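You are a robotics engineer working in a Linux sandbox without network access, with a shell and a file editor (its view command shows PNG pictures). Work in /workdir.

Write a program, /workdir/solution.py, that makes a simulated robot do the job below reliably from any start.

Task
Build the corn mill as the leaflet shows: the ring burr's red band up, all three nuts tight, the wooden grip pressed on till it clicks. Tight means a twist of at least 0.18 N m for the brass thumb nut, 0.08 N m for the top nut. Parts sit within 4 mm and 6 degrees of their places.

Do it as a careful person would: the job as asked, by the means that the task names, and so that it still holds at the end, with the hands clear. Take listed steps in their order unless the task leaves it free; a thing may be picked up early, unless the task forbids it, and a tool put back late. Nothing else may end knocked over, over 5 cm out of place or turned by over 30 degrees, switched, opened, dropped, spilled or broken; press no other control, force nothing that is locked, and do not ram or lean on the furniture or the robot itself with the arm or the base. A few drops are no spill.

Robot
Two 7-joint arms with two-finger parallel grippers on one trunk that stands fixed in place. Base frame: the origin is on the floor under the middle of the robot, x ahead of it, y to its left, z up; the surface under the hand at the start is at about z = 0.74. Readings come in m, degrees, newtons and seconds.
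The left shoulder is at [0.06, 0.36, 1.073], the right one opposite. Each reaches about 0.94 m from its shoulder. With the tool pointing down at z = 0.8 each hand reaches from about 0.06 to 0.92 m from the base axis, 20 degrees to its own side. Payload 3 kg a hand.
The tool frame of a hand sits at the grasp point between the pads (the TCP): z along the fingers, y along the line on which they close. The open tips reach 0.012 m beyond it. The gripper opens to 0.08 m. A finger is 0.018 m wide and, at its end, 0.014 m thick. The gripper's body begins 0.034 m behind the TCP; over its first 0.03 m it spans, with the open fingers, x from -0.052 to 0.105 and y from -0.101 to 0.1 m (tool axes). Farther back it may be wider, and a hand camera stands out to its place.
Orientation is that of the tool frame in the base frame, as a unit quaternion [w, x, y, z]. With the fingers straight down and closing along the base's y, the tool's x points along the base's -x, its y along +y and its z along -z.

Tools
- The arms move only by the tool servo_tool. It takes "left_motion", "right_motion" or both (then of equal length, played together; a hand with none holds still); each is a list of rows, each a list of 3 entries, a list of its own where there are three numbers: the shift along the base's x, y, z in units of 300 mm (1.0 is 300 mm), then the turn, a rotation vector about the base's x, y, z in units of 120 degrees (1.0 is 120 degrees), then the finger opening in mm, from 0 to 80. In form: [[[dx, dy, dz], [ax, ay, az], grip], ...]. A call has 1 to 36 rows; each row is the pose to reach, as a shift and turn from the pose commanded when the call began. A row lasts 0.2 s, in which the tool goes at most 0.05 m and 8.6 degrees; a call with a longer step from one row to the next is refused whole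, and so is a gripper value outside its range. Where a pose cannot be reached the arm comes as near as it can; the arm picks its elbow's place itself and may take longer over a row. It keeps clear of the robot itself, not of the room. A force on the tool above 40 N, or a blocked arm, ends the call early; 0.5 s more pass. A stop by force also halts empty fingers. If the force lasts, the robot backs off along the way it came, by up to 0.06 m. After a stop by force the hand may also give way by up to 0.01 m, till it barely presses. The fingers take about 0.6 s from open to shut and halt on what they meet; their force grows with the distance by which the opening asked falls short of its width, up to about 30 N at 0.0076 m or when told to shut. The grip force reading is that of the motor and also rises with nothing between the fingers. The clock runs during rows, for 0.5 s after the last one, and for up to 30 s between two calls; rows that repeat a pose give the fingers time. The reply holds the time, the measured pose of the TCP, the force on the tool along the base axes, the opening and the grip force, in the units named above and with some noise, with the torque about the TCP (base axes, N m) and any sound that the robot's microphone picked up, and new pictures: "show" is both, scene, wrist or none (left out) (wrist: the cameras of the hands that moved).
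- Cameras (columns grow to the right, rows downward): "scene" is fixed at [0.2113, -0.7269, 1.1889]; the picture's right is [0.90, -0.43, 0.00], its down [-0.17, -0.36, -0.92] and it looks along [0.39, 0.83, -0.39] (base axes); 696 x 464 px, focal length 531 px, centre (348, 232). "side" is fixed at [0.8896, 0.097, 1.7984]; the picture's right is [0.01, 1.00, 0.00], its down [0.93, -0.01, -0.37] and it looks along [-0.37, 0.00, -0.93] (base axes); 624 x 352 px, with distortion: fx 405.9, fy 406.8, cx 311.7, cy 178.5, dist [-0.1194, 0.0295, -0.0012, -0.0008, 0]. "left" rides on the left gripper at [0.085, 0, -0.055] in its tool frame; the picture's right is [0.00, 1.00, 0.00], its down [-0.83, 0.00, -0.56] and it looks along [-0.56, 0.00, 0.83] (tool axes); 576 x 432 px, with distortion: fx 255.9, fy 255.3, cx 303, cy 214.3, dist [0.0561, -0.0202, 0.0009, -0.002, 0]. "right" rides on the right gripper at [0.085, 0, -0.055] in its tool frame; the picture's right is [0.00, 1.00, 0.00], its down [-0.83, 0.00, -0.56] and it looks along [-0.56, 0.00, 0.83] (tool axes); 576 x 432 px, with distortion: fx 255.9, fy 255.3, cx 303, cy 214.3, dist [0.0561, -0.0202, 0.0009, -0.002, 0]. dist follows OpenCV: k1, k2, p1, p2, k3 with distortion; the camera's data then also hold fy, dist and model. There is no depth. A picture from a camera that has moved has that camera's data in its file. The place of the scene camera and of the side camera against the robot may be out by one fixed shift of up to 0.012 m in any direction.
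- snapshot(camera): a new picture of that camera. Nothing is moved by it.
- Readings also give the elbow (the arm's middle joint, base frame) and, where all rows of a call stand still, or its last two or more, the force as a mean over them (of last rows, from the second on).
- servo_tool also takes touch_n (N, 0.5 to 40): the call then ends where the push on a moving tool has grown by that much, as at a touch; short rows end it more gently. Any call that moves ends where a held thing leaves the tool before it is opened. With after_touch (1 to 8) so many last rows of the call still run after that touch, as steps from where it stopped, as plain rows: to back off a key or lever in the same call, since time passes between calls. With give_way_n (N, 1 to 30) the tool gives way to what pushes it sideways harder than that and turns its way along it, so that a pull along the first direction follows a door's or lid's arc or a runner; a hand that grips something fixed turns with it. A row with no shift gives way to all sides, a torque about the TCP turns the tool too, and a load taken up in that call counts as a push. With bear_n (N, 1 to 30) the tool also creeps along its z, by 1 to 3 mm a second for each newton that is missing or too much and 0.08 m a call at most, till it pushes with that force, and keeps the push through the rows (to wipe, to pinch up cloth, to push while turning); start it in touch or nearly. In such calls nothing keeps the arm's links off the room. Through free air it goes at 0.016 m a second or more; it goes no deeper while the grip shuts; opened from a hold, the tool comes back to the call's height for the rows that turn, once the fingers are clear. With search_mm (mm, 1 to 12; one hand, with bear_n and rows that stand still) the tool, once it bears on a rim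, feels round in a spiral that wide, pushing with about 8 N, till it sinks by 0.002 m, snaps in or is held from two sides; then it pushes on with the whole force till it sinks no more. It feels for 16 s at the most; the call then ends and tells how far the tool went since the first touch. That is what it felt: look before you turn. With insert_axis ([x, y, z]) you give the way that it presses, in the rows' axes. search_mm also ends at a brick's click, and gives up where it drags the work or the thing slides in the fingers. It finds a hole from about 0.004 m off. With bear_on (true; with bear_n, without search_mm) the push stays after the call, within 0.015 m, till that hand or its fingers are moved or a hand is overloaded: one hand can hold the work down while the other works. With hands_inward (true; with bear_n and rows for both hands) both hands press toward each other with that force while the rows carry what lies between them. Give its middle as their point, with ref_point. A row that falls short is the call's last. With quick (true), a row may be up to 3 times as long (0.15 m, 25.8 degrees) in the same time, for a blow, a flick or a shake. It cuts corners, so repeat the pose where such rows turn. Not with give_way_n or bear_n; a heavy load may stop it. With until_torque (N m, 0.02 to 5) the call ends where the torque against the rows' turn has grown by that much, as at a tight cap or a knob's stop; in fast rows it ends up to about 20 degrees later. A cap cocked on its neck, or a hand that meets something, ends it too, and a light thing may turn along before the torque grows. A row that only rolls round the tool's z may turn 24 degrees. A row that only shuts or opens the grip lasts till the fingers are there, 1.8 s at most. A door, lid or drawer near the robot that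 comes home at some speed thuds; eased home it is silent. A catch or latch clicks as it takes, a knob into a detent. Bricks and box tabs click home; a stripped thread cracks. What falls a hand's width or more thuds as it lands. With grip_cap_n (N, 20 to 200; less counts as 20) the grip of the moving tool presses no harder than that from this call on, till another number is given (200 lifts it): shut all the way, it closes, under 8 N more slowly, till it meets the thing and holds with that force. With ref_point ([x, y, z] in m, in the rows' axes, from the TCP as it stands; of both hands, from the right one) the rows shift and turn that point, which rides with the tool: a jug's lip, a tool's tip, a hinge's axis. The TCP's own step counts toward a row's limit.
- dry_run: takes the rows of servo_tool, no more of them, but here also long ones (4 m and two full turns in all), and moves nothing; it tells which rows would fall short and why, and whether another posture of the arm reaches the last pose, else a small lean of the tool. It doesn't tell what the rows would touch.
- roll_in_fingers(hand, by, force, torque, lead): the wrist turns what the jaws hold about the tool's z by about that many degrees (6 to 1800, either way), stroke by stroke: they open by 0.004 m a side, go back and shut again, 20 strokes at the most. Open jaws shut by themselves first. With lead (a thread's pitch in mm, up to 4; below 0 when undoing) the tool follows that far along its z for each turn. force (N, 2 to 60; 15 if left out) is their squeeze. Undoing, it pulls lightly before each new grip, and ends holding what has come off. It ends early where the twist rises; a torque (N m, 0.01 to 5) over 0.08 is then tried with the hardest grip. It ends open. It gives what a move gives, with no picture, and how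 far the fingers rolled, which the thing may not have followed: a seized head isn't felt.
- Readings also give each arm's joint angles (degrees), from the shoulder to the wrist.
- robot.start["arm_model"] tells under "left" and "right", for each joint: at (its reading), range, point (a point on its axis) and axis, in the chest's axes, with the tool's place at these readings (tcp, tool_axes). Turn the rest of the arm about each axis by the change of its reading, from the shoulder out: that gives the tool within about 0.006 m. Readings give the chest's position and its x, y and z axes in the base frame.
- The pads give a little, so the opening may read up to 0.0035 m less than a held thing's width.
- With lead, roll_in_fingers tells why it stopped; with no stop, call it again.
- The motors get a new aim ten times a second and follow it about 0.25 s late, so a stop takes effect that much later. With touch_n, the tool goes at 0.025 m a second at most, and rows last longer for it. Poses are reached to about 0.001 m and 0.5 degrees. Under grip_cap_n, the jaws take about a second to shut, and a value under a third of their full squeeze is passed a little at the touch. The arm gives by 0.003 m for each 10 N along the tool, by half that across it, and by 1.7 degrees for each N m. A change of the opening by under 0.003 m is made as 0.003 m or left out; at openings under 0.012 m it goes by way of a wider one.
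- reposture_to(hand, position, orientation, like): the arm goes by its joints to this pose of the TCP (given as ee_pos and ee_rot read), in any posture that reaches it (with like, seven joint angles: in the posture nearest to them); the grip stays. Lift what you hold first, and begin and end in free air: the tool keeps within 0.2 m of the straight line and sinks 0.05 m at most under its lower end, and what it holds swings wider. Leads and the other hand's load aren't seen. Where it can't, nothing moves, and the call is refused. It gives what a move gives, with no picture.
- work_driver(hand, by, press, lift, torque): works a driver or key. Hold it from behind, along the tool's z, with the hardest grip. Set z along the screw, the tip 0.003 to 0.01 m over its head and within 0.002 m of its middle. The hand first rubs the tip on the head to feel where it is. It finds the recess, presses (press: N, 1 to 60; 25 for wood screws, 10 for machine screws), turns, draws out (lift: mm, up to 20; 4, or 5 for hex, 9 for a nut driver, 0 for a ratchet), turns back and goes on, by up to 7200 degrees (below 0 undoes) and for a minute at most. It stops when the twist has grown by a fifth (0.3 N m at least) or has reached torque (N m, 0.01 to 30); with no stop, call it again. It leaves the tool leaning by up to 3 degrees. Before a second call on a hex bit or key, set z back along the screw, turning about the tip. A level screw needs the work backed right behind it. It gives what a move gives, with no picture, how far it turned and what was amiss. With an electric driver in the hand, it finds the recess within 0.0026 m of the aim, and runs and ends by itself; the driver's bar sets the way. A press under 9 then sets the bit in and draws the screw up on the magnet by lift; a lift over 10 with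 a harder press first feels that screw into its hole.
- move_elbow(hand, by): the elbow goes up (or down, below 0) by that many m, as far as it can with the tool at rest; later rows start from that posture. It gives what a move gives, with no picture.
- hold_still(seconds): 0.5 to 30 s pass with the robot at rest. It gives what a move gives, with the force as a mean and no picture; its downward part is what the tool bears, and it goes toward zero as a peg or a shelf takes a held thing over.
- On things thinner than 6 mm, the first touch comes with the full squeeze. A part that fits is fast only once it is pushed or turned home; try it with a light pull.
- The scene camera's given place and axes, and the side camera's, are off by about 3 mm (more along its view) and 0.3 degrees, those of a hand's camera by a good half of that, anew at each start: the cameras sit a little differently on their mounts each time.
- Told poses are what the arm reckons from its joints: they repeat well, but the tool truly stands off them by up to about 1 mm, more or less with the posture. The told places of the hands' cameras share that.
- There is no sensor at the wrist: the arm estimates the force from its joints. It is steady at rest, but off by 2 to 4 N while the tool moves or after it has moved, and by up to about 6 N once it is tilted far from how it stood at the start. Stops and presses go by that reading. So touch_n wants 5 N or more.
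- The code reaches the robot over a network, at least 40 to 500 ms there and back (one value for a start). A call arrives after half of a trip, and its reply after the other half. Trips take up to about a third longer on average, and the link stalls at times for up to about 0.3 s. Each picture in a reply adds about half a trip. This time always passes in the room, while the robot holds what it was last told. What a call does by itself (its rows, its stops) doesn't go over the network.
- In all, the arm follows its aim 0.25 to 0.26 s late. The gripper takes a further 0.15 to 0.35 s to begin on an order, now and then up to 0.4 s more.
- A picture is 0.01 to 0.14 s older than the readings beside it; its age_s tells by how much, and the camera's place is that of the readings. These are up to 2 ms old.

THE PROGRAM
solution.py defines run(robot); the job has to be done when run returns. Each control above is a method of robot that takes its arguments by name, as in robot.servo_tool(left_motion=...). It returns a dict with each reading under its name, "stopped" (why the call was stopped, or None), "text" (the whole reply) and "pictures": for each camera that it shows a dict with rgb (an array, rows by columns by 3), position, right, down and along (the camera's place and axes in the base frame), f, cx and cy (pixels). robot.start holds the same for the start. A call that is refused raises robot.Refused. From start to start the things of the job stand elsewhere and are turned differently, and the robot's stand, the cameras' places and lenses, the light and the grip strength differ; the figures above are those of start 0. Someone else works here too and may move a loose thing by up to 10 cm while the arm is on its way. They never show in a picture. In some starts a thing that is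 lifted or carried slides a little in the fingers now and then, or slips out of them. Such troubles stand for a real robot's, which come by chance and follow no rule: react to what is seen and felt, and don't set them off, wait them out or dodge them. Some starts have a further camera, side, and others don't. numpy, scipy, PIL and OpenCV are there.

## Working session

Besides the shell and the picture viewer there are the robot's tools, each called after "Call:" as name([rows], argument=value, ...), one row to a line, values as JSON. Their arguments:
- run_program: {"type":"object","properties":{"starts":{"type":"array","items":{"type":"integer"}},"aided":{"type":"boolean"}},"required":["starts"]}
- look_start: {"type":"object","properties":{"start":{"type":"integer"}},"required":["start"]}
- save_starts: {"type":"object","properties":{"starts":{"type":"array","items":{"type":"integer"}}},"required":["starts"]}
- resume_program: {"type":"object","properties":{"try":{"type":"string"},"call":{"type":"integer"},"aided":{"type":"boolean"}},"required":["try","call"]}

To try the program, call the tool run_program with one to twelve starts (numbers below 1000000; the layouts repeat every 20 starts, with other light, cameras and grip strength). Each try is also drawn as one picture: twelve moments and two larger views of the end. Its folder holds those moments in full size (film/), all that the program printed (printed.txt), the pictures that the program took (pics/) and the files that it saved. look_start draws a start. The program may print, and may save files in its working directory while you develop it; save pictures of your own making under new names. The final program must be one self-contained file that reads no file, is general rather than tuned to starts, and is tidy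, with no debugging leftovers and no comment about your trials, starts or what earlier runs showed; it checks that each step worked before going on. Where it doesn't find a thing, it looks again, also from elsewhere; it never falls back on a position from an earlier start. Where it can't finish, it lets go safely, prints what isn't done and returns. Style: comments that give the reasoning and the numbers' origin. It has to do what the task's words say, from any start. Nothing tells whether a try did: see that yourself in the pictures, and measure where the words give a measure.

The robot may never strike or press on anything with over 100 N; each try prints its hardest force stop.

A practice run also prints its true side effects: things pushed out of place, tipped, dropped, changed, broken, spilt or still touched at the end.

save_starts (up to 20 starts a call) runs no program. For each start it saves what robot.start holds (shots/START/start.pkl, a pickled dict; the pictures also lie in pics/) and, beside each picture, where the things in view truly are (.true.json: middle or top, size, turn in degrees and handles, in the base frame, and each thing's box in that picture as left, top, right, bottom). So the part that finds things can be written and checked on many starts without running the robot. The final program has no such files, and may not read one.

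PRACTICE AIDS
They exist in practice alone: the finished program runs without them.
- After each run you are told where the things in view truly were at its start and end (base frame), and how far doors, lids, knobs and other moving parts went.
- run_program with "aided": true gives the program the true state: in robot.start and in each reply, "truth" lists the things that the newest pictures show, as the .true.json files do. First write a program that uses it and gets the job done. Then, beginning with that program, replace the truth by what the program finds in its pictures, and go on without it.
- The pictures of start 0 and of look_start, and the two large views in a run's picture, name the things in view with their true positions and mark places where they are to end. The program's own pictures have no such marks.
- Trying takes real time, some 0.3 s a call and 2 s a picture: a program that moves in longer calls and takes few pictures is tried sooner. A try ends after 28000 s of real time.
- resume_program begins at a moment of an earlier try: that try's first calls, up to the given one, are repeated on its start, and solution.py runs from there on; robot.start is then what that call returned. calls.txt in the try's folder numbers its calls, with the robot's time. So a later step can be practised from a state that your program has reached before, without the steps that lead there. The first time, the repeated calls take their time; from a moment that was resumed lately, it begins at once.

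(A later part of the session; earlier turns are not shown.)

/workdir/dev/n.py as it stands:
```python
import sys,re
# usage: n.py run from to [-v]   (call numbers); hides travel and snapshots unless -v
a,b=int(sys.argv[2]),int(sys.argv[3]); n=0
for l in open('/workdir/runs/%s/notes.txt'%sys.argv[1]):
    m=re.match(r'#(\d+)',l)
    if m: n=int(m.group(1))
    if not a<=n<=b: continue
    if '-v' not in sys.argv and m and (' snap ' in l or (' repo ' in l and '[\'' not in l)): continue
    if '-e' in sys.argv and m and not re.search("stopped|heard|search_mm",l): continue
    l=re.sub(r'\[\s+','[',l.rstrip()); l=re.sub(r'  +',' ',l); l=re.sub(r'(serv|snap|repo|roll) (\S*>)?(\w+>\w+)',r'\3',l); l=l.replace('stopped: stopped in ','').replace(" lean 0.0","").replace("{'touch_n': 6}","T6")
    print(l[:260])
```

```bash
cd /workdir; python dev/n.py 019_start229 151 545 | grep -v "confirm\|set_grip\|surround\|PLAN" | cut -c1-230
```

```text
 measure_mill mill body [468.7 24.5 739.9] yaw 176.8 ERR[0.2 -1.0 -0.1] dyaw -0.2 sup (0.9s)
 measure_load ring burr [-0.2 -0.5 218.3] yaw 89.5 lean 0.6 ERR[0.2 0.1 0.2] sup 0.68/506 0.67/512 (0.2s)
#155 t256 stack>thread l p[-0.2 0.2 224.6] yaw 90 lean 44 F[1.0 0.3 -1.3] w53.0 {'touch_n': 8}
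#156 t257 stack>thread l p[-0.0 1.2 225.0] yaw 90 lean 44 F[1.0 -0.0 -1.3] w53.0 {'touch_n': 8}
#157 t265 lower>advance l p[0.2 0.3 118.4] yaw 90 lean 44 F[0.1 -0.7 -1.8] w53.0 T6
#158 t267 lower>advance l p[0.2 0.0 104.2] yaw 90 lean 44 F[-0.6 0.1 -0.9] w53.0 T6
#160 t270 stack>retreat l p[0.6 -0.0 214.4] yaw 90 lean 44 F[0.7 -1.4 -0.7] w61.0
 measure_mill mill body [468.5 24.5 740.1] yaw 176.8 ERR[0.4 -1.0 0.1] dyaw -0.2 sup (0.9s)
 measure_pin spindle [0.0 -0.0 50.0] yaw -0.0 lean 0.6 ERR[0.5 -1.2 0.1] dyaw -0.2 trueyaw -63.0 sup 0.51/43 (0.1s)
 measure_rise ring burr [0.1 -0.1 65.8] yaw -0.0 lean 0.1 ERR[0.6 0.4 -1.1] sup 0.09/523 0.09/551 0.11/578 0.09/608 (1.1s)
==== STEP 7 fit the hopper at call 162 cpu 61
#175 t294 fetch>take l p[173.4 -395.2 113.5] yaw -132 lean 40 F[-1.6 -1.2 -2.4] w3.6
 measure_mill mill body [468.2 23.7 739.9] yaw 176.7 ERR[0.6 -0.1 -0.1] dyaw -0.3 sup (0.8s)
 measure_load hopper [2.5 -2.7 219.0] yaw 150.5 lean 0.6 ERR[0.1 -0.2 2.9] truetilt 2 sup 0.67/641 0.54/643 (0.2s)
#180 t302 stack>thread l p[21.4 41.7 250.3] yaw 150 lean 40 F[-2.4 -0.4 -1.8] w3.0 {'touch_n': 8}
#181 t303 stack>thread l p[21.5 42.6 250.0] yaw 150 lean 40 F[-1.9 -1.2 -1.8] w3.0 {'touch_n': 8}
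#182 t311 lower>advance l p[21.9 42.2 142.1] yaw 150 lean 40 F[-3.0 -1.6 -1.8] w3.0 T6
#183 t312 lower>advance l p[22.2 42.7 141.3] yaw 150 lean 40 F[-2.6 -1.3 2.2] w3.0 T6
#185 t315 stack>retreat l p[22.2 43.2 213.2] yaw 150 lean 40 F[-3.9 -1.8 -0.8] w11.1
 measure_mill mill body [468.4 23.7 739.8] yaw 176.8 ERR[0.4 -0.1 -0.2] dyaw -0.2 sup (0.9s)
 measure_pin spindle [-0.0 -0.0 50.0] yaw -0.0 lean 0.2 ERR[0.3 0.4 -0.2] dyaw -0.3 trueyaw -63.0 sup 0.50/70 (0.1s)
 measure_rise hopper [-0.0 -0.3 86.7] yaw -0.0 lean 0.6 ERR[-0.2 0.0 -0.4] sup 0.07/584 0.06/564 0.06/555 0.06/548 (1.8s)
==== STEP 8 fit the bridge at call 187 cpu 71
#200 t337 fetch>take l p[-15.2 251.2 74.2] yaw -163 lean 0 F[-0.5 0.1 -0.6] w21.8
 measure_mill mill body [468.0 23.8 740.0] yaw 176.7 ERR[0.9 -0.3 -0.0] dyaw -0.3 sup (0.7s)
 measure_load bridge [-1.0 0.1 218.7] yaw 180.0 lean 0.4 ERR[0.0 0.3 0.7] dyaw -0.3 sup 0.73/308 0.72/308 (0.2s)
 measure_pin spindle [-0.0 -0.0 50.0] yaw -0.0 lean 0.2 ERR[0.8 0.3 -0.0] dyaw -0.3 trueyaw -63.0 sup 0.00/0 (0.0s)
#205 t344 thread>aim l p[-0.8 25.4 231.4] yaw -180 lean 0 F[-0.4 -0.5 0.0] w21.8 T6
 measure_pin spindle [-0.0 -0.0 50.0] yaw -0.0 lean 0.4 ERR[0.5 0.0 -0.0] dyaw -0.3 trueyaw -63.0 sup 0.38/52 (0.3s)
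#208 t348 stack>thread l p[-0.8 -0.3 210.4] yaw -180 lean 0 F[0.5 -0.4 0.6] w21.8 {'touch_n': 8}
#209 t349 stack>thread l p[-1.6 -0.1 210.1] yaw -180 lean 1 F[0.1 -0.3 -0.2] w21.8 {'touch_n': 8}
#210 t351 lower>advance l p[-0.7 -0.3 183.9] yaw -180 lean 1 F[0.5 0.4 -0.4] w21.8 T6
#211 t352 stack>thread l p[-0.4 -0.2 178.6] yaw -180 lean 0 F[0.1 1.4 -0.1] w21.8 {'touch_n': 8}
#212 t353 stack>thread l p[0.5 -0.5 178.4] yaw -180 lean 0 F[-0.2 1.1 -0.2] w21.8 {'touch_n': 8}
#213 t355 lower>advance l p[-0.7 0.6 161.8] yaw -180 lean 0 F[0.2 0.3 -1.0] w21.8 T6
#215 t358 stack>retreat l p[-0.8 0.7 214.6] yaw -180 lean 0 F[-0.1 -0.1 -0.7] w29.8
 measure_mill mill body [468.1 23.9 740.1] yaw 176.7 ERR[0.8 -0.4 0.1] dyaw -0.3 sup (0.9s)
 measure_pin spindle [0.0 -0.0 50.0] yaw -0.0 lean 0.1 ERR[0.8 0.1 0.1] dyaw -0.3 trueyaw -63.0 sup 0.47/68 (0.1s)
 measure_rise bridge [0.1 0.8 137.9] yaw -180.0 lean 0.4 ERR[0.1 -0.1 0.0] dyaw -0.3 sup 0.35/253 0.35/260 0.36/263 0.18/279 (0.3s)
==== STEP 9 put a thumb nut on at call 217 cpu 77
#231 t381 fetch>take l p[-102.1 157.6 76.3] yaw 153 lean 0 F[-0.3 0.5 -1.2] w24.7
 measure_mill mill body [467.9 24.3 739.9] yaw 176.7 ERR[1.0 -0.8 -0.1] dyaw -0.3 sup (0.9s)
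 measure_load thumb nut [-63.9 -0.1 186.5] yaw -179.7 lean 0.5 ERR[-0.8 0.3 -0.6] trueyaw 67.0 sup 0.60/103 0.59/104 (0.1s)
 measure_pin post [-64.0 0.0 85.0] yaw 0.0 lean 0.1 sup 0.61/21 (0.0s)
#236 t388 stack>thread l p[-63.9 0.2 181.4] yaw 180 lean 0 F[-0.0 0.7 0.7] w24.7 {'touch_n': 8}
#237 t389 stack>thread l p[-64.0 0.2 181.7] yaw 180 lean 0 F[-0.0 0.8 0.8] w24.7 {'touch_n': 8}
#238 t391 lower>advance l p[-65.4 0.0 172.7] yaw -180 lean 0 F[-2.7 -1.0 0.7] w24.6 T6 ['stopped in row 4 (left hand): TOUCH']
#240 t394 stack>retreat l p[-64.1 0.2 218.1] yaw -180 lean 0 F[-0.3 0.3 0.2] w32.6
 measure_mill mill body [467.5 24.0 739.9] yaw 176.8 ERR[1.3 -0.4 -0.1] dyaw -0.2 sup (0.9s)
 measure_pin spindle [-0.0 -0.0 50.0] yaw -0.0 lean 0.1 ERR[1.3 0.1 -0.1] dyaw -0.3 trueyaw -63.0 sup 0.36/54 (0.1s)
 measure_rise thumb nut [-64.5 -0.1 156.8] yaw 0.0 lean 0.4 ERR[1.0 0.7 0.7] trueyaw 70.0 sup 0.62/88 0.61/89 0.22/90 (0.1s)
==== STEP 10 tighten that thumb nut at call 242 cpu 85
 measure_mill mill body [467.8 23.8 740.0] yaw 176.7 ERR[1.0 -0.2 -0.0] dyaw -0.3 sup (0.7s)
 measure_mill mill body [468.2 24.2 739.9] yaw 176.7 ERR[0.6 -0.6 -0.1] dyaw -0.3 sup (0.6s)
#252 t454 roll tighten_thumb_nut l p[-64.5 -0.1 171.8] yaw -1 lean 1 F[0.7 0.2 1.1] w38.7 q[1 22 36 119 -19 45 -135] {'by': 720, 'lead': 1.0, 'torque': 0.25} ['fingers rolled: 720.0', 'strokes: 5']
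 measure_mill mill body [469.2 24.3 740.0] yaw 177.0 ERR[-0.4 -0.8 -0.0] dyaw -0.0 sup (1.0s)
 measure_rise thumb nut [-64.4 0.3 154.8] yaw 180.0 lean 0.3 ERR[-0.5 0.5 0.8] trueyaw 70.0 sup 0.12/126 0.67/131 0.11/137 (0.1s)
#256 t458 tighten_thumb_nut>centre_on l p[-64.7 -0.1 171.8] yaw -1 lean 0 F[0.6 -0.2 0.4] w38.7
#257 t509 roll tighten_thumb_nut l p[-64.3 0.3 170.2] yaw -2 lean 0 F[0.1 -1.2 -0.3] w38.7 q[-2 23 39 119 -20 45 -136] {'by': 720, 'lead': 1.0, 'torque': 0.25} ['fingers rolled: 720.0', 'strokes: 5']
 measure_mill mill body [469.5 24.1 739.8] yaw 177.0 ERR[-0.7 0.4 -0.2] dyaw 0.0 sup (1.0s)
 measure_rise thumb nut [-64.4 0.2 152.9] yaw 0.0 lean 0.1 ERR[-0.9 0.4 0.7] trueyaw 70.0 sup 0.69/128 0.69/134 0.11/136 (0.1s)
#261 t513 tighten_thumb_nut>centre_on l p[-64.0 0.1 169.7] yaw -2 lean 0 F[0.1 -0.5 1.0] w38.7
#262 t564 roll tighten_thumb_nut l p[-63.4 0.4 166.8] yaw -2 lean 0 F[-1.1 -0.6 0.7] w38.7 q[-2 24 39 119 -22 45 -135] {'by': 720, 'lead': 1.0, 'torque': 0.25} ['fingers rolled: 720.0', 'strokes: 5']
 measure_mill mill body [469.5 23.8 739.8] yaw 176.9 ERR[0.3 0.7 -0.2] dyaw -0.1 sup (1.1s)
 measure_rise thumb nut [-64.6 -0.0 151.1] yaw 0.0 lean 0.2 ERR[-1.0 0.5 0.9] trueyaw 70.0 sup 0.66/119 0.71/136 0.13/139 (0.1s)
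#266 t569 tighten_thumb_nut>centre_on l p[-64.4 0.1 168.2] yaw -2 lean 0 F[0.4 -0.6 0.5] w38.7
#267 t601 roll tighten_thumb_nut l p[-64.2 0.3 167.7] yaw 112 lean 0 F[-0.5 -0.0 0.9] w38.6 q[15 20 21 120 -10 42 -28] {'by': 720, 'lead': 1.0, 'torque': 0.25} ['fingers rolled: 111.0', 'strokes: 4', 'stopped: the twist at the wri
 measure_mill mill body [469.2 24.4 740.1] yaw 176.7 ERR[0.6 0.2 0.1] dyaw -0.3 sup (1.0s)
 measure_rise thumb nut [-64.3 -0.3 150.1] yaw 0.0 lean 0.5 ERR[-0.5 0.2 1.2] trueyaw -56.0 sup 0.22/116 0.65/118 0.09/133 (0.1s)
#271 t605 tighten_thumb_nut>centre_on l p[-64.5 -0.4 167.2] yaw 112 lean 0 F[-0.8 0.1 1.1] w38.6
#272 t606 tighten_thumb_nut>retreat l p[-64.2 -1.0 214.3] yaw 112 lean 0 F[-0.3 -0.8 0.9] w38.6
==== STEP 11 put a thumb nut on at call 272 cpu 96
#288 t634 fetch>take r p[-47.1 127.0 76.5] yaw -102 lean 0 F[-0.0 0.3 0.1] w24.6
 measure_mill mill body [470.7 23.9 739.6] yaw 176.7 ERR[-0.9 0.6 -0.4] dyaw -0.3 sup (0.7s)
 measure_load thumb nut [65.9 -0.3 184.5] yaw -180.0 lean 0.4 ERR[1.0 -0.9 1.1] trueyaw -137.0 sup 0.78/90 (0.0s)
 measure_pin post [64.0 -0.0 85.0] yaw 0.0 lean 0.2 sup 0.50/62 (0.0s)
#293 t642 stack>thread r p[63.6 -0.2 184.3] yaw 180 lean 0 F[-0.8 -0.9 -0.2] w24.4 {'touch_n': 8}
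#294 t642 stack>thread r p[63.7 -0.9 183.9] yaw 180 lean 0 F[-0.9 -0.7 -0.2] w24.4 {'touch_n': 8}
#295 t644 lower>advance r p[63.7 -0.7 181.3] yaw 180 lean 0 F[0.3 -1.2 -0.1] w24.4 T6 ['stopped in row 3 (right hand): TOUCH']
#296 t644 lower>advance r p[63.7 -0.8 183.0] yaw 180 lean 0 F[0.3 -1.3 -0.6] w24.4
#297 t646 lower>advance r p[63.5 -0.6 181.0] yaw 180 lean 0 F[1.0 -0.5 -0.2] w24.4 T6 ['stopped in row 2 (right hand): TOUCH']
#298 t651 thread>lower r p[65.2 -0.5 176.5] yaw 180 lean 0 F[-0.5 -0.4 0.6] w24.3 {'bear_n': 9, 'search_mm': 4} ['the right tool went since the first touch: [-0.0018, -0.0005, -0.0044]', 'stopped in row 3 (right hand): it sank and
#299 t652 lower>advance r p[65.2 -0.5 176.5] yaw 180 lean 0 F[-0.7 -0.4 0.6] w24.3 T6 ['stopped in row 1 (right hand): TOUCH']
#301 t655 stack>retreat r p[65.0 -0.9 221.8] yaw 180 lean 0 F[-1.4 -0.9 0.0] w32.2
 measure_mill mill body [470.3 23.4 739.6] yaw 176.8 ERR[-0.5 1.1 -0.4] dyaw -0.2 sup (1.0s)
 measure_pin spindle [-0.0 -0.0 50.0] yaw -0.0 lean 0.4 ERR[-1.5 0.0 -0.4] dyaw -0.2 trueyaw -63.0 sup 0.51/59 (0.1s)
 measure_rise thumb nut [64.4 -0.5 155.7] yaw 0.0 lean 0.5 ERR[-1.0 0.4 -0.7] trueyaw -137.0 sup 0.77/83 0.57/84 0.24/86 (0.1s)
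==== STEP 12 tighten that thumb nut at call 303 cpu 103
 measure_mill mill body [469.0 24.7 739.9] yaw 176.8 ERR[0.8 -0.1 -0.1] dyaw -0.2 sup (1.0s)
 measure_mill mill body [469.3 24.6 739.9] yaw 176.8 ERR[0.6 -0.1 -0.1] dyaw -0.2 sup (0.5s)
#316 t734 roll tighten_thumb_nut l p[64.1 0.7 171.7] yaw 120 lean 1 F[0.1 1.0 0.6] w38.7 q[26 4 18 141 -3 35 -17] {'by': 720, 'lead': 1.0, 'torque': 0.25} ['fingers rolled: 720.0', 'strokes: 6']
 measure_mill mill body [469.2 24.7 739.8] yaw 176.8 ERR[-0.4 -0.2 -0.2] dyaw -0.2 sup (0.8s)
 measure_rise thumb nut [64.4 -0.3 154.9] yaw 120.0 lean 0.7 ERR[0.0 -0.6 0.7] trueyaw -138.0 sup 0.16/128 0.74/133 0.14/133 (0.0s)
#320 t738 tighten_thumb_nut>centre_on l p[64.0 -0.1 171.7] yaw 120 lean 0 F[0.3 1.0 1.5] w38.7
#321 t790 roll tighten_thumb_nut l p[64.2 1.4 169.8] yaw 120 lean 1 F[-0.2 -0.0 1.3] w38.7 q[23 4 21 141 -2 35 -18] {'by': 720, 'lead': 1.0, 'torque': 0.25} ['fingers rolled: 720.0', 'strokes: 6']
 measure_mill mill body [468.8 24.9 739.9] yaw 177.1 ERR[0.0 -0.3 -0.1] dyaw 0.1 sup (1.0s)
 measure_rise thumb nut [64.4 -0.3 152.9] yaw 0.0 lean 0.8 ERR[0.5 -0.3 0.8] trueyaw -138.0 sup 0.19/130 0.71/132 0.14/137 (0.1s)
#325 t794 tighten_thumb_nut>centre_on l p[65.1 -0.4 169.6] yaw 120 lean 0 F[-1.0 -0.5 1.9] w38.7
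#326 t858 roll tighten_thumb_nut l p[64.3 0.8 168.1] yaw 120 lean 1 F[1.0 0.1 1.4] w39.3 q[21 4 22 142 -2 34 -18] {'by': 720, 'lead': 1.0, 'torque': 0.25} ['fingers rolled: 720.0', 'strokes: 8']
 measure_mill mill body [468.2 25.5 739.9] yaw 177.4 ERR[0.0 -1.0 -0.1] dyaw -0.6 sup (1.0s)
 measure_rise thumb nut [64.3 -0.2 151.0] yaw 0.0 lean 0.7 ERR[-0.0 -0.5 0.9] trueyaw -151.0 sup 0.12/117 0.66/133 0.16/136 (0.1s)
#330 t862 tighten_thumb_nut>centre_on l p[64.8 0.0 168.0] yaw 119 lean 0 F[1.4 0.6 1.4] w39.3
#331 t898 roll tighten_thumb_nut l p[64.8 0.8 168.3] yaw 106 lean 0 F[0.4 -0.2 0.7] w39.6 q[21 4 23 141 -3 35 -30] {'by': 720, 'lead': 1.0, 'torque': 0.25} ['fingers rolled: 193.0', 'strokes: 5', 'stopped: the twist at the wrist r
 measure_mill mill body [467.2 25.1 740.0] yaw 177.3 ERR[0.6 0.4 0.0] dyaw 0.3 sup (1.6s)
 measure_rise thumb nut [64.0 -0.3 150.6] yaw 0.0 lean 0.7 ERR[0.7 -0.3 0.6] trueyaw -151.0 sup 0.18/115 0.70/117 0.12/133 (0.1s)
#335 t903 tighten_thumb_nut>centre_on l p[63.5 -0.7 168.1] yaw 107 lean 0 F[0.5 0.3 0.6] w39.6
#336 t905 tighten_thumb_nut>retreat l p[64.5 -0.9 214.7] yaw 107 lean 0 F[-0.9 -0.1 0.7] w39.6
==== STEP 13 fit the spacer at call 336 cpu 114
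#350 t925 fetch>take l p[207.5 176.8 77.3] yaw 108 lean 0 F[-0.4 0.7 -0.2] w17.2
 measure_mill mill body [466.2 24.8 740.0] yaw 177.3 ERR[1.6 0.8 -0.0] dyaw 0.3 sup (1.3s)
 measure_load spacer [-1.3 -0.6 217.3] yaw 179.8 lean 1.0 ERR[-0.7 0.4 0.2] sup 0.62/90 0.58/90 (0.0s)
 measure_pin spindle [-0.0 -0.0 50.0] yaw -0.0 lean 0.2 ERR[0.5 0.1 -0.0] dyaw 0.3 trueyaw -63.0 sup 0.55/56 (0.0s)
#355 t934 stack>thread l p[-0.2 -0.2 214.6] yaw -180 lean 0 F[-0.2 -0.2 1.4] w17.2 {'touch_n': 8}
#356 t934 stack>thread l p[-0.5 -0.6 215.3] yaw -180 lean 0 F[0.1 0.3 1.5] w17.2 {'touch_n': 8}
#357 t939 lower>advance l p[-0.2 0.1 167.5] yaw 180 lean 1 F[-1.1 -0.3 1.8] w17.2 T6 ['stopped in row 17 (left hand): TOUCH']
#359 t942 stack>retreat l p[0.6 -0.3 214.2] yaw 180 lean 1 F[0.6 -0.3 0.9] w25.2
 measure_mill mill body [466.7 25.0 740.0] yaw 177.2 ERR[1.1 0.5 -0.0] dyaw 0.2 sup (1.4s)
 measure_pin spindle [-0.0 -0.0 50.0] yaw -0.0 lean 0.1 ERR[0.3 -0.1 -0.0] dyaw -0.8 trueyaw -62.0 sup 0.37/51 (0.0s)
 measure_rise spacer [0.2 0.1 149.8] yaw -0.0 lean 0.1 ERR[0.5 0.1 -0.2] sup 0.07/126 0.11/129 0.13/132 0.08/137 (0.2s)
==== STEP 14 fit the crank at call 361 cpu 122
#376 t970 fetch>take r p[-181.2 255.6 72.9] yaw 78 lean 0 F[0.1 0.1 -2.4] w15.3
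 measure_mill mill body [468.0 25.8 740.3] yaw 177.4 ERR[-0.2 -0.3 0.3] dyaw 0.4 sup (1.0s)
 measure_load crank [1.8 0.8 218.5] yaw -0.3 lean 0.3 ERR[-1.2 -0.1 0.8] dyaw 0.1 trueyaw 177.0 sup 0.67/243 0.66/241 (0.2s)
 measure_pin spindle [0.0 -0.0 50.0] yaw -0.0 lean 0.3 ERR[-1.0 -0.5 0.3] dyaw -0.6 trueyaw -62.0 sup 0.37/50 (0.1s)
#382 t984 stack>thread r p[31.0 0.4 210.1] yaw 0 lean 0 F[1.1 -0.5 -1.9] w15.3 {'touch_n': 8}
#383 t985 stack>thread r p[30.9 0.5 210.0] yaw 0 lean 0 F[1.0 -0.7 -1.9] w15.3 {'touch_n': 8}
#384 t987 lower>advance r p[31.3 0.5 193.9] yaw -0 lean 0 F[0.2 0.2 -1.1] w15.3 T6
#385 t988 thread>turn_in_crank r p[31.2 0.7 195.0] yaw 0 lean 1 F[0.2 -0.2 -1.3] w15.3
#386 t989 lower>advance r p[31.6 1.2 182.2] yaw 0 lean 1 F[-0.5 -0.2 -1.1] w15.3 T6
#387 t990 thread>turn_in_crank r p[31.6 1.1 182.3] yaw 0 lean 1 F[-0.4 -0.1 -1.3] w15.3
#389 t993 stack>retreat r p[31.9 1.1 227.6] yaw 0 lean 1 F[0.5 -1.4 -1.6] w23.4
 measure_mill mill body [468.1 26.2 740.4] yaw 177.3 ERR[-0.3 -0.7 0.4] dyaw 0.3 sup (1.0s)
 measure_pin spindle [-0.0 -0.0 50.0] yaw -0.0 lean 0.5 ERR[-0.4 -0.6 0.4] dyaw -0.7 trueyaw -62.0 sup 0.75/26 (0.1s)
 measure_rise crank [-0.3 1.2 170.6] yaw 0.2 lean 4.1 ERR[-1.7 -0.3 7.0]!! dyaw -0.5 truetilt 4 trueyaw 178.0 sup 0.27/203 0.25/222 0.11/232 0.10/241 (0.4s)
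==== STEP 15 put the top nut on at call 391 cpu 130
#407 t1027 fetch>take l p[80.8 339.9 77.9] yaw -177 lean 0 F[-1.0 0.2 1.0] w24.8
 measure_mill mill body [467.7 25.6 739.9] yaw 177.3 ERR[0.1 -0.1 -0.1] dyaw 0.3 sup (1.2s)
 measure_load top nut [-1.5 0.6 219.2] yaw 104.6 lean 0.9 ERR[-0.3 1.1 0.1] trueyaw -58.0 sup 0.63/105 0.62/105 (0.1s)
 measure_pin spindle [0.0 -0.0 50.0] yaw -0.0 lean 0.1 ERR[0.3 -0.5 -0.1] dyaw -0.7 trueyaw -62.0 sup 0.60/33 (0.0s)
#411 t1034 stack>thread l p[0.8 0.3 214.9] yaw 106 lean 0 F[-0.5 0.2 0.1] w24.8 {'touch_n': 8}
#412 t1035 stack>thread l p[-0.6 0.5 216.2] yaw 106 lean 0 F[-0.3 0.4 0.1] w24.8 {'touch_n': 8}
#413 t1037 lower>advance l p[0.1 0.4 205.1] yaw 105 lean 1 F[-1.1 0.5 1.4] w24.8 T6 ['stopped in row 5 (left hand): TOUCH']
#415 t1040 stack>retreat l p[-0.3 0.1 250.0] yaw 105 lean 1 F[-0.5 -0.4 0.9] w32.8
 measure_mill mill body [467.5 25.9 739.8] yaw 177.3 ERR[0.3 -0.3 -0.2] dyaw 0.3 sup (0.6s)
 measure_pin spindle [0.0 -0.0 50.0] yaw -0.0 lean 0.1 ERR[0.5 -0.7 -0.2] dyaw -0.7 trueyaw -62.0 sup 0.64/6 (0.0s)
 measure_rise top nut [-0.2 0.4 186.6] yaw -0.0 lean 0.3 ERR[-0.7 0.6 -0.6] trueyaw -58.0 sup 0.65/106 0.63/108 0.17/110 (0.0s)
==== STEP 16 tighten the top nut at call 417 cpu 137
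 measure_mill mill body [466.6 24.5 740.0] yaw 177.2 ERR[1.2 1.0 -0.0] dyaw 0.2 sup (0.4s)
 measure_mill mill body [466.3 24.7 739.9] yaw 177.3 ERR[1.5 0.9 -0.1] dyaw 0.3 sup (0.3s)
#428 t1060 tighten_top_nut>stroke l p[-0.8 0.0 205.0] yaw -165 lean 0 F[0.5 0.0 8.4] w24.8
#429 t1063 stroke>roll l p[-0.8 0.0 204.4] yaw -45 lean 0 F[-0.9 0.4 7.3] w24.8
#430 t1064 tighten_top_nut>stroke l p[-0.7 -0.1 204.5] yaw -45 lean 0 F[-3.2 1.4 1.2] w24.8
#432 t1068 stroke>roll l p[-0.5 0.2 204.9] yaw -164 lean 0 F[0.1 0.5 0.7] w35.7
 measure_mill mill body [466.7 24.8 740.0] yaw 177.2 ERR[1.1 0.8 0.0] dyaw 0.2 sup (0.5s)
 measure_rise top nut [-0.1 -0.7 186.1] yaw -165.0 lean 0.5 ERR[0.1 0.5 0.1] trueyaw 62.0 sup 0.16/138 0.70/140 0.16/144 (0.0s)
#435 t1070 crank_follows>centre_on l p[0.1 -0.9 204.5] yaw -165 lean 0 F[0.3 0.2 0.8] w35.7
 measure_crank crank [0.2 -0.4 170.2] yaw 0.6 lean 3.9 ERR[-0.8 0.3 6.2]!! dyaw -0.2 truetilt 4 trueyaw 178.0 sup 0.59/338 (0.5s)
#437 t1073 tighten_top_nut>stroke l p[-0.4 -1.0 204.4] yaw -165 lean 0 F[0.9 -0.9 7.6] w24.8
#438 t1076 stroke>roll l p[-0.4 -0.6 204.0] yaw -45 lean 1 F[0.7 0.4 7.6] w24.8
#439 t1077 tighten_top_nut>stroke l p[-0.1 -1.1 203.8] yaw -45 lean 1 F[0.2 0.6 0.8] w24.8
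#441 t1080 stroke>roll l p[0.0 -1.1 204.1] yaw -165 lean 1 F[0.5 -0.5 0.7] w35.7
 measure_mill mill body [466.9 24.8 740.0] yaw 177.2 ERR[0.9 0.8 -0.0] dyaw 0.2 sup (0.5s)
 measure_rise top nut [-0.4 -0.3 185.5] yaw -0.0 lean 0.5 ERR[-0.4 -0.2 0.4] trueyaw -178.0 sup 0.18/139 0.65/141 0.15/146 (0.0s)
#444 t1083 crank_follows>centre_on l p[0.2 -0.3 205.0] yaw -165 lean 1 F[1.1 -1.1 1.0] w35.7
 measure_crank crank [-0.2 -0.5 170.3] yaw 0.7 lean 4.1 ERR[-0.3 0.2 6.2]!! dyaw -0.1 truetilt 4 trueyaw 178.0 sup 0.64/338 (0.6s)
#446 t1086 tighten_top_nut>stroke l p[-0.4 0.2 204.5] yaw -165 lean 0 F[1.4 -2.0 7.0] w24.8
#447 t1089 stroke>roll l p[-1.2 0.4 203.7] yaw -45 lean 0 F[-0.6 -0.5 7.0] w24.7
#448 t1090 tighten_top_nut>stroke l p[-0.3 0.3 203.8] yaw -45 lean 0 F[-1.3 -0.7 0.8] w24.7
#450 t1094 stroke>roll l p[-0.0 -0.1 204.7] yaw -165 lean 0 F[0.2 0.3 1.0] w35.7
 measure_mill mill body [467.0 24.8 740.0] yaw 177.4 ERR[0.8 0.8 0.0] dyaw 0.4 sup (1.3s)
 measure_rise top nut [-0.2 -0.3 185.0] yaw -0.0 lean 0.4 ERR[-0.2 -0.0 -0.0] trueyaw -59.0 sup 0.17/137 0.72/142 0.31/144 (0.1s)
#453 t1097 crank_follows>centre_on l p[-0.0 0.1 203.3] yaw -165 lean 0 F[-0.1 0.4 0.6] w35.7
 measure_crank crank [0.1 -0.1 170.3] yaw 0.2 lean 4.0 ERR[-1.1 -1.2 6.3]!! dyaw 0.5 truetilt 4 trueyaw 177.0 sup 0.65/339 (0.5s)
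#455 t1100 tighten_top_nut>stroke l p[-0.4 0.3 203.3] yaw -165 lean 0 F[0.3 -0.4 6.7] w24.8
#456 t1102 stroke>roll l p[-0.6 0.5 202.6] yaw -45 lean 0 F[-0.3 0.2 6.4] w24.8
#457 t1104 tighten_top_nut>stroke l p[-0.8 0.2 202.7] yaw -45 lean 0 F[-0.3 0.5 1.0] w24.8
#459 t1107 stroke>roll l p[-0.3 -0.5 202.7] yaw -165 lean 0 F[-0.3 -0.2 1.0] w35.7
 measure_mill mill body [466.8 24.9 740.1] yaw 177.2 ERR[1.0 0.7 0.1] dyaw 0.2 sup (1.8s)
 measure_rise top nut [-0.7 0.2 184.3] yaw -0.0 lean 0.8 ERR[0.4 0.4 0.4] trueyaw 61.0 sup 0.25/138 0.69/141 0.19/146 (0.1s)
#462 t1111 crank_follows>centre_on l p[-1.2 0.3 203.4] yaw -165 lean 0 F[-1.4 0.1 0.2] w35.7
 measure_crank crank [-0.8 0.3 170.3] yaw -0.1 lean 4.3 ERR[-0.8 -0.9 6.3]!! dyaw 0.2 truetilt 4 trueyaw 177.0 sup 0.64/337 (0.6s)
#464 t1114 tighten_top_nut>stroke l p[-1.5 0.6 203.4] yaw -165 lean 0 F[-0.8 -0.3 6.9] w24.8
#465 t1117 stroke>roll l p[-1.7 0.6 202.3] yaw -45 lean 0 F[1.6 1.0 6.5] w24.7
#466 t1118 tighten_top_nut>stroke l p[-0.7 0.6 202.5] yaw -45 lean 0 F[0.4 1.4 1.7] w24.7
#468 t1122 stroke>roll l p[-0.9 0.1 203.2] yaw -165 lean 0 F[0.4 -0.5 0.8] w35.7
 measure_mill mill body [466.7 24.9 740.0] yaw 177.3 ERR[1.1 0.7 0.0] dyaw 0.3 sup (1.0s)
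 measure_rise top nut [-0.6 0.1 183.7] yaw -0.0 lean 0.8 ERR[0.6 0.2 0.8] trueyaw -179.0 sup 0.23/137 0.69/142 0.23/145 (0.1s)
#471 t1125 crank_follows>centre_on l p[-0.9 0.0 203.1] yaw -165 lean 0 F[0.6 -0.6 0.7] w35.7
 measure_crank crank [-0.6 0.2 170.3] yaw -0.1 lean 4.3 ERR[-0.6 0.0 6.3]!! dyaw 0.2 truetilt 4 trueyaw 177.0 sup 0.64/337 (0.9s)
#473 t1128 tighten_top_nut>stroke l p[-1.4 0.6 202.3] yaw -165 lean 0 F[0.6 -1.1 5.6] w24.7
#474 t1131 stroke>roll l p[-0.9 0.4 201.4] yaw -45 lean 0 F[0.2 0.1 6.9] w24.7
#475 t1132 tighten_top_nut>stroke l p[-0.9 0.6 201.4] yaw -45 lean 0 F[0.0 0.0 1.0] w24.7
#477 t1136 stroke>roll l p[-0.7 0.5 201.3] yaw -165 lean 1 F[0.1 0.0 0.9] w35.7
 measure_mill mill body [466.9 24.7 740.0] yaw 177.3 ERR[0.9 0.9 0.0] dyaw 0.3 sup (1.2s)
 measure_rise top nut [-0.6 0.1 183.0] yaw -0.0 lean 0.8 ERR[0.4 0.5 0.1] trueyaw -59.0 sup 0.26/139 0.66/141 0.18/146 (0.1s)
#480 t1140 crank_follows>centre_on l p[-0.7 -0.0 202.4] yaw -165 lean 0 F[1.1 0.4 1.1] w35.7
 measure_crank crank [-0.6 0.2 170.4] yaw -0.4 lean 4.3 ERR[-0.8 0.2 6.4]!! dyaw -0.0 truetilt 4 trueyaw 177.0 sup 0.66/341 (1.0s)
#482 t1143 tighten_top_nut>stroke l p[-1.2 0.3 202.4] yaw -165 lean 0 F[1.6 -0.3 7.7] w24.7
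#483 t1146 stroke>roll l p[-0.6 0.8 201.4] yaw -45 lean 1 F[0.6 -0.4 7.3] w24.7
#484 t1147 tighten_top_nut>stroke l p[-0.7 0.5 201.5] yaw -45 lean 1 F[0.4 0.4 0.9] w24.7
#486 t1151 stroke>roll l p[-0.3 -0.0 201.6] yaw -165 lean 1 F[1.2 -0.1 1.2] w35.7
 measure_mill mill body [466.6 24.9 740.0] yaw 177.2 ERR[1.2 0.7 0.0] dyaw 0.2 sup (1.3s)
 measure_rise top nut [-0.7 0.4 182.3] yaw -0.0 lean 0.7 ERR[0.6 -0.5 0.3] trueyaw 60.0 sup 0.24/134 0.66/141 0.15/145 (0.1s)
#489 t1155 crank_follows>centre_on l p[-0.6 0.2 201.5] yaw -165 lean 0 F[0.2 0.5 0.6] w35.7
 measure_crank crank [-0.7 0.2 170.5] yaw -0.7 lean 4.5 ERR[-0.5 0.0 6.4]!! dyaw -0.5 truetilt 4 trueyaw 177.0 sup 0.68/336 (0.8s)
#491 t1158 tighten_top_nut>stroke l p[-1.1 0.6 201.5] yaw -165 lean 0 F[0.9 -0.1 7.1] w24.7
#492 t1160 stroke>roll l p[-1.0 0.8 200.7] yaw -45 lean 0 F[1.7 0.1 8.1] w24.7
#493 t1162 tighten_top_nut>stroke l p[-1.0 0.9 200.8] yaw -45 lean 0 F[1.0 -0.3 2.1] w24.7
#495 t1166 stroke>roll l p[-1.0 -0.1 200.9] yaw -165 lean 0 F[-0.5 -0.3 1.1] w35.7
 measure_mill mill body [466.8 24.6 739.9] yaw 177.2 ERR[1.0 1.0 -0.1] dyaw 0.2 sup (0.9s)
 measure_rise top nut [-0.6 0.3 181.7] yaw -0.0 lean 0.6 ERR[-0.5 -0.3 0.6] trueyaw 179.0 sup 0.17/118 0.60/140 0.16/145 (0.1s)
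#498 t1169 crank_follows>centre_on l p[-0.5 0.9 200.5] yaw -165 lean 0 F[-0.2 -0.5 0.6] w35.7
 measure_crank crank [-0.6 0.4 170.7] yaw -1.7 lean 4.4 ERR[-0.7 -0.2 6.6]!! dyaw -0.5 truetilt 4 trueyaw 176.0 sup 0.67/335 (1.1s)
#500 t1172 tighten_top_nut>stroke l p[-1.0 0.9 200.9] yaw -165 lean 0 F[0.9 -2.1 9.0] w24.7
#501 t1175 stroke>roll l p[-0.9 0.9 199.7] yaw -45 lean 0 F[0.5 -2.2 10.0] w24.7
#502 t1176 tighten_top_nut>stroke l p[-0.3 1.0 199.9] yaw -45 lean 0 F[-0.6 -0.1 1.4] w24.7
#504 t1180 stroke>roll l p[-0.1 0.0 199.6] yaw -164 lean 1 F[-0.0 0.1 0.8] w35.7
 measure_mill mill body [466.8 24.7 740.0] yaw 177.4 ERR[1.0 0.8 -0.0] dyaw 0.4 sup (1.5s)
 measure_rise top nut [-0.3 0.6 180.8] yaw -0.0 lean 0.3 ERR[-0.1 -0.2 -0.2] trueyaw -61.0 sup 0.19/114 0.59/141 0.17/147 (0.1s)
#507 t1184 crank_follows>centre_on l p[-1.3 1.5 199.9] yaw -165 lean 0 F[0.4 -0.1 1.1] w35.7
 measure_crank crank [0.1 0.9 170.5] yaw -19.9 lean 3.6 ERR[-0.8 0.6 5.5]!! dyaw -0.6 truetilt 3 trueyaw 158.0 sup 0.69/349 (0.9s)
#509 t1187 tighten_top_nut>stroke l p[-1.4 0.7 199.8] yaw -165 lean 0 F[1.3 -1.2 7.6] w24.7
#510 t1190 stroke>roll l p[-1.4 0.5 199.7] yaw -45 lean 0 F[-0.1 -1.4 9.8] w24.7
#511 t1191 tighten_top_nut>stroke l p[-0.6 0.3 199.8] yaw -45 lean 0 F[-0.8 0.4 1.6] w24.7
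#513 t1195 stroke>roll l p[-0.8 0.8 199.0] yaw -165 lean 1 F[0.0 -0.7 1.9] w35.7
 measure_mill mill body [466.5 24.9 740.0] yaw 177.2 ERR[1.3 -0.3 -0.0] dyaw 0.2 sup (1.6s)
 measure_rise top nut [-0.8 1.1 181.3] yaw 0.0 lean 1.2 ERR[0.5 0.4 1.3] trueyaw 59.0 sup 0.17/108 0.19/136 0.65/145 (0.1s)
#516 t1198 crank_follows>centre_on l p[-0.8 1.4 200.3] yaw -165 lean 0 F[-0.7 -0.5 1.7] w35.7
 measure_crank crank [-1.5 -0.1 170.6] yaw 112.4 lean 3.3 ERR[0.9 -1.5 5.5]!! dyaw -0.4 truetilt 3 trueyaw -70.0 sup 0.60/225 (1.0s)
#518 t1202 tighten_top_nut>hard_stroke l p[-0.5 -1.5 200.5] yaw -165 lean 1 F[-0.6 4.4 1.0] w24.7
#519 t1205 tighten_top_nut>hard_stroke l p[-2.2 -1.7 197.3] yaw -165 lean 1 F[1.4 -0.0 23.4] w24.8 {'bear_n': 25}
#520 t1208 hard_stroke>roll l p[-2.3 -1.4 195.4] yaw 105 lean 2 F[2.3 0.7 24.0] w24.8 {'bear_n': 25}
#521 t1208 hard_stroke>unload l p[-2.1 -1.4 195.4] yaw 105 lean 2 F[-0.3 2.5 13.4] w24.8
#522 t1209 hard_stroke>unload l p[-1.8 -1.5 195.4] yaw 105 lean 1 F[-0.5 3.7 6.9] w24.8
#523 t1210 hard_stroke>unload l p[-1.8 -1.5 195.5] yaw 105 lean 1 F[-0.9 4.4 3.2] w24.8
#524 t1211 tighten_top_nut>hard_stroke l p[-1.1 0.2 195.4] yaw 105 lean 1 F[-0.9 -1.2 3.5] w24.8
#526 t1214 hard_stroke>roll l p[-0.8 0.4 193.1] yaw -165 lean 1 F[-0.1 -0.2 0.3] w35.7
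 measure_mill mill body [466.9 25.0 740.0] yaw 177.2 ERR[0.9 0.6 0.0] dyaw 0.2 sup (4.9s)
 measure_rise top nut [-0.1 0.6 180.7] yaw -0.0 lean 0.5 ERR[-0.9 -0.3 0.8] trueyaw -30.0 sup 0.26/142 0.67/148 0.21/153 (0.1s)
#529 t1221 crank_follows>centre_on l p[-0.1 1.2 199.7] yaw -165 lean 0 F[1.0 0.3 0.3] w35.7
 measure_crank crank [0.5 0.8 170.4] yaw 30.9 lean 3.4 ERR[-0.1 -1.1 5.4]!! dyaw 0.0 truetilt 3 trueyaw -152.0 sup 0.73/374 (1.3s)
#531 t1225 tighten_top_nut>hard_stroke l p[-0.3 -2.0 199.9] yaw -165 lean 1 F[-1.2 6.4 0.0] w24.7
#532 t1227 tighten_top_nut>hard_stroke l p[-2.3 -1.7 196.0] yaw -165 lean 1 F[0.2 1.8 24.7] w24.7 {'bear_n': 25}
#533 t1230 hard_stroke>roll l p[-1.9 -0.8 195.3] yaw 105 lean 2 F[3.9 2.9 23.4] w24.8 {'bear_n': 25}
#534 t1231 hard_stroke>unload l p[-1.7 -0.8 195.3] yaw 105 lean 2 F[1.7 4.4 15.5] w24.8
#535 t1232 hard_stroke>unload l p[-1.1 -1.0 195.3] yaw 105 lean 2 F[-0.6 6.8 4.7] w24.8
#536 t1233 hard_stroke>unload l p[-0.8 -1.0 195.3] yaw 105 lean 2 F[0.3 7.0 2.7] w24.8
#537 t1234 tighten_top_nut>hard_stroke l p[-1.2 0.3 195.3] yaw 105 lean 2 F[0.1 -0.8 3.9] w24.8
#539 t1236 hard_stroke>roll l p[0.0 1.2 193.6] yaw -165 lean 1 F[0.3 -0.1 1.6] w35.7
 measure_mill mill body [466.6 25.0 740.1] yaw 177.3 ERR[1.2 0.6 0.1] dyaw 0.3 sup (4.7s)
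 measure_rise top nut [0.0 0.3 176.2] yaw -0.0 ERR[0.3 1.4 -3.7]!! trueyaw -121.0 sup 0.17/112 0.16/146 0.12/150 (0.2s)
PRINT Trouble: the top nut doesn't show between the fingers.
#542 t1244 serv recover l p[0.1 1.0 214.9] yaw -165 lean 1 F[-0.6 -0.3 0.0] w35.7 {'touch_n': 15}
```

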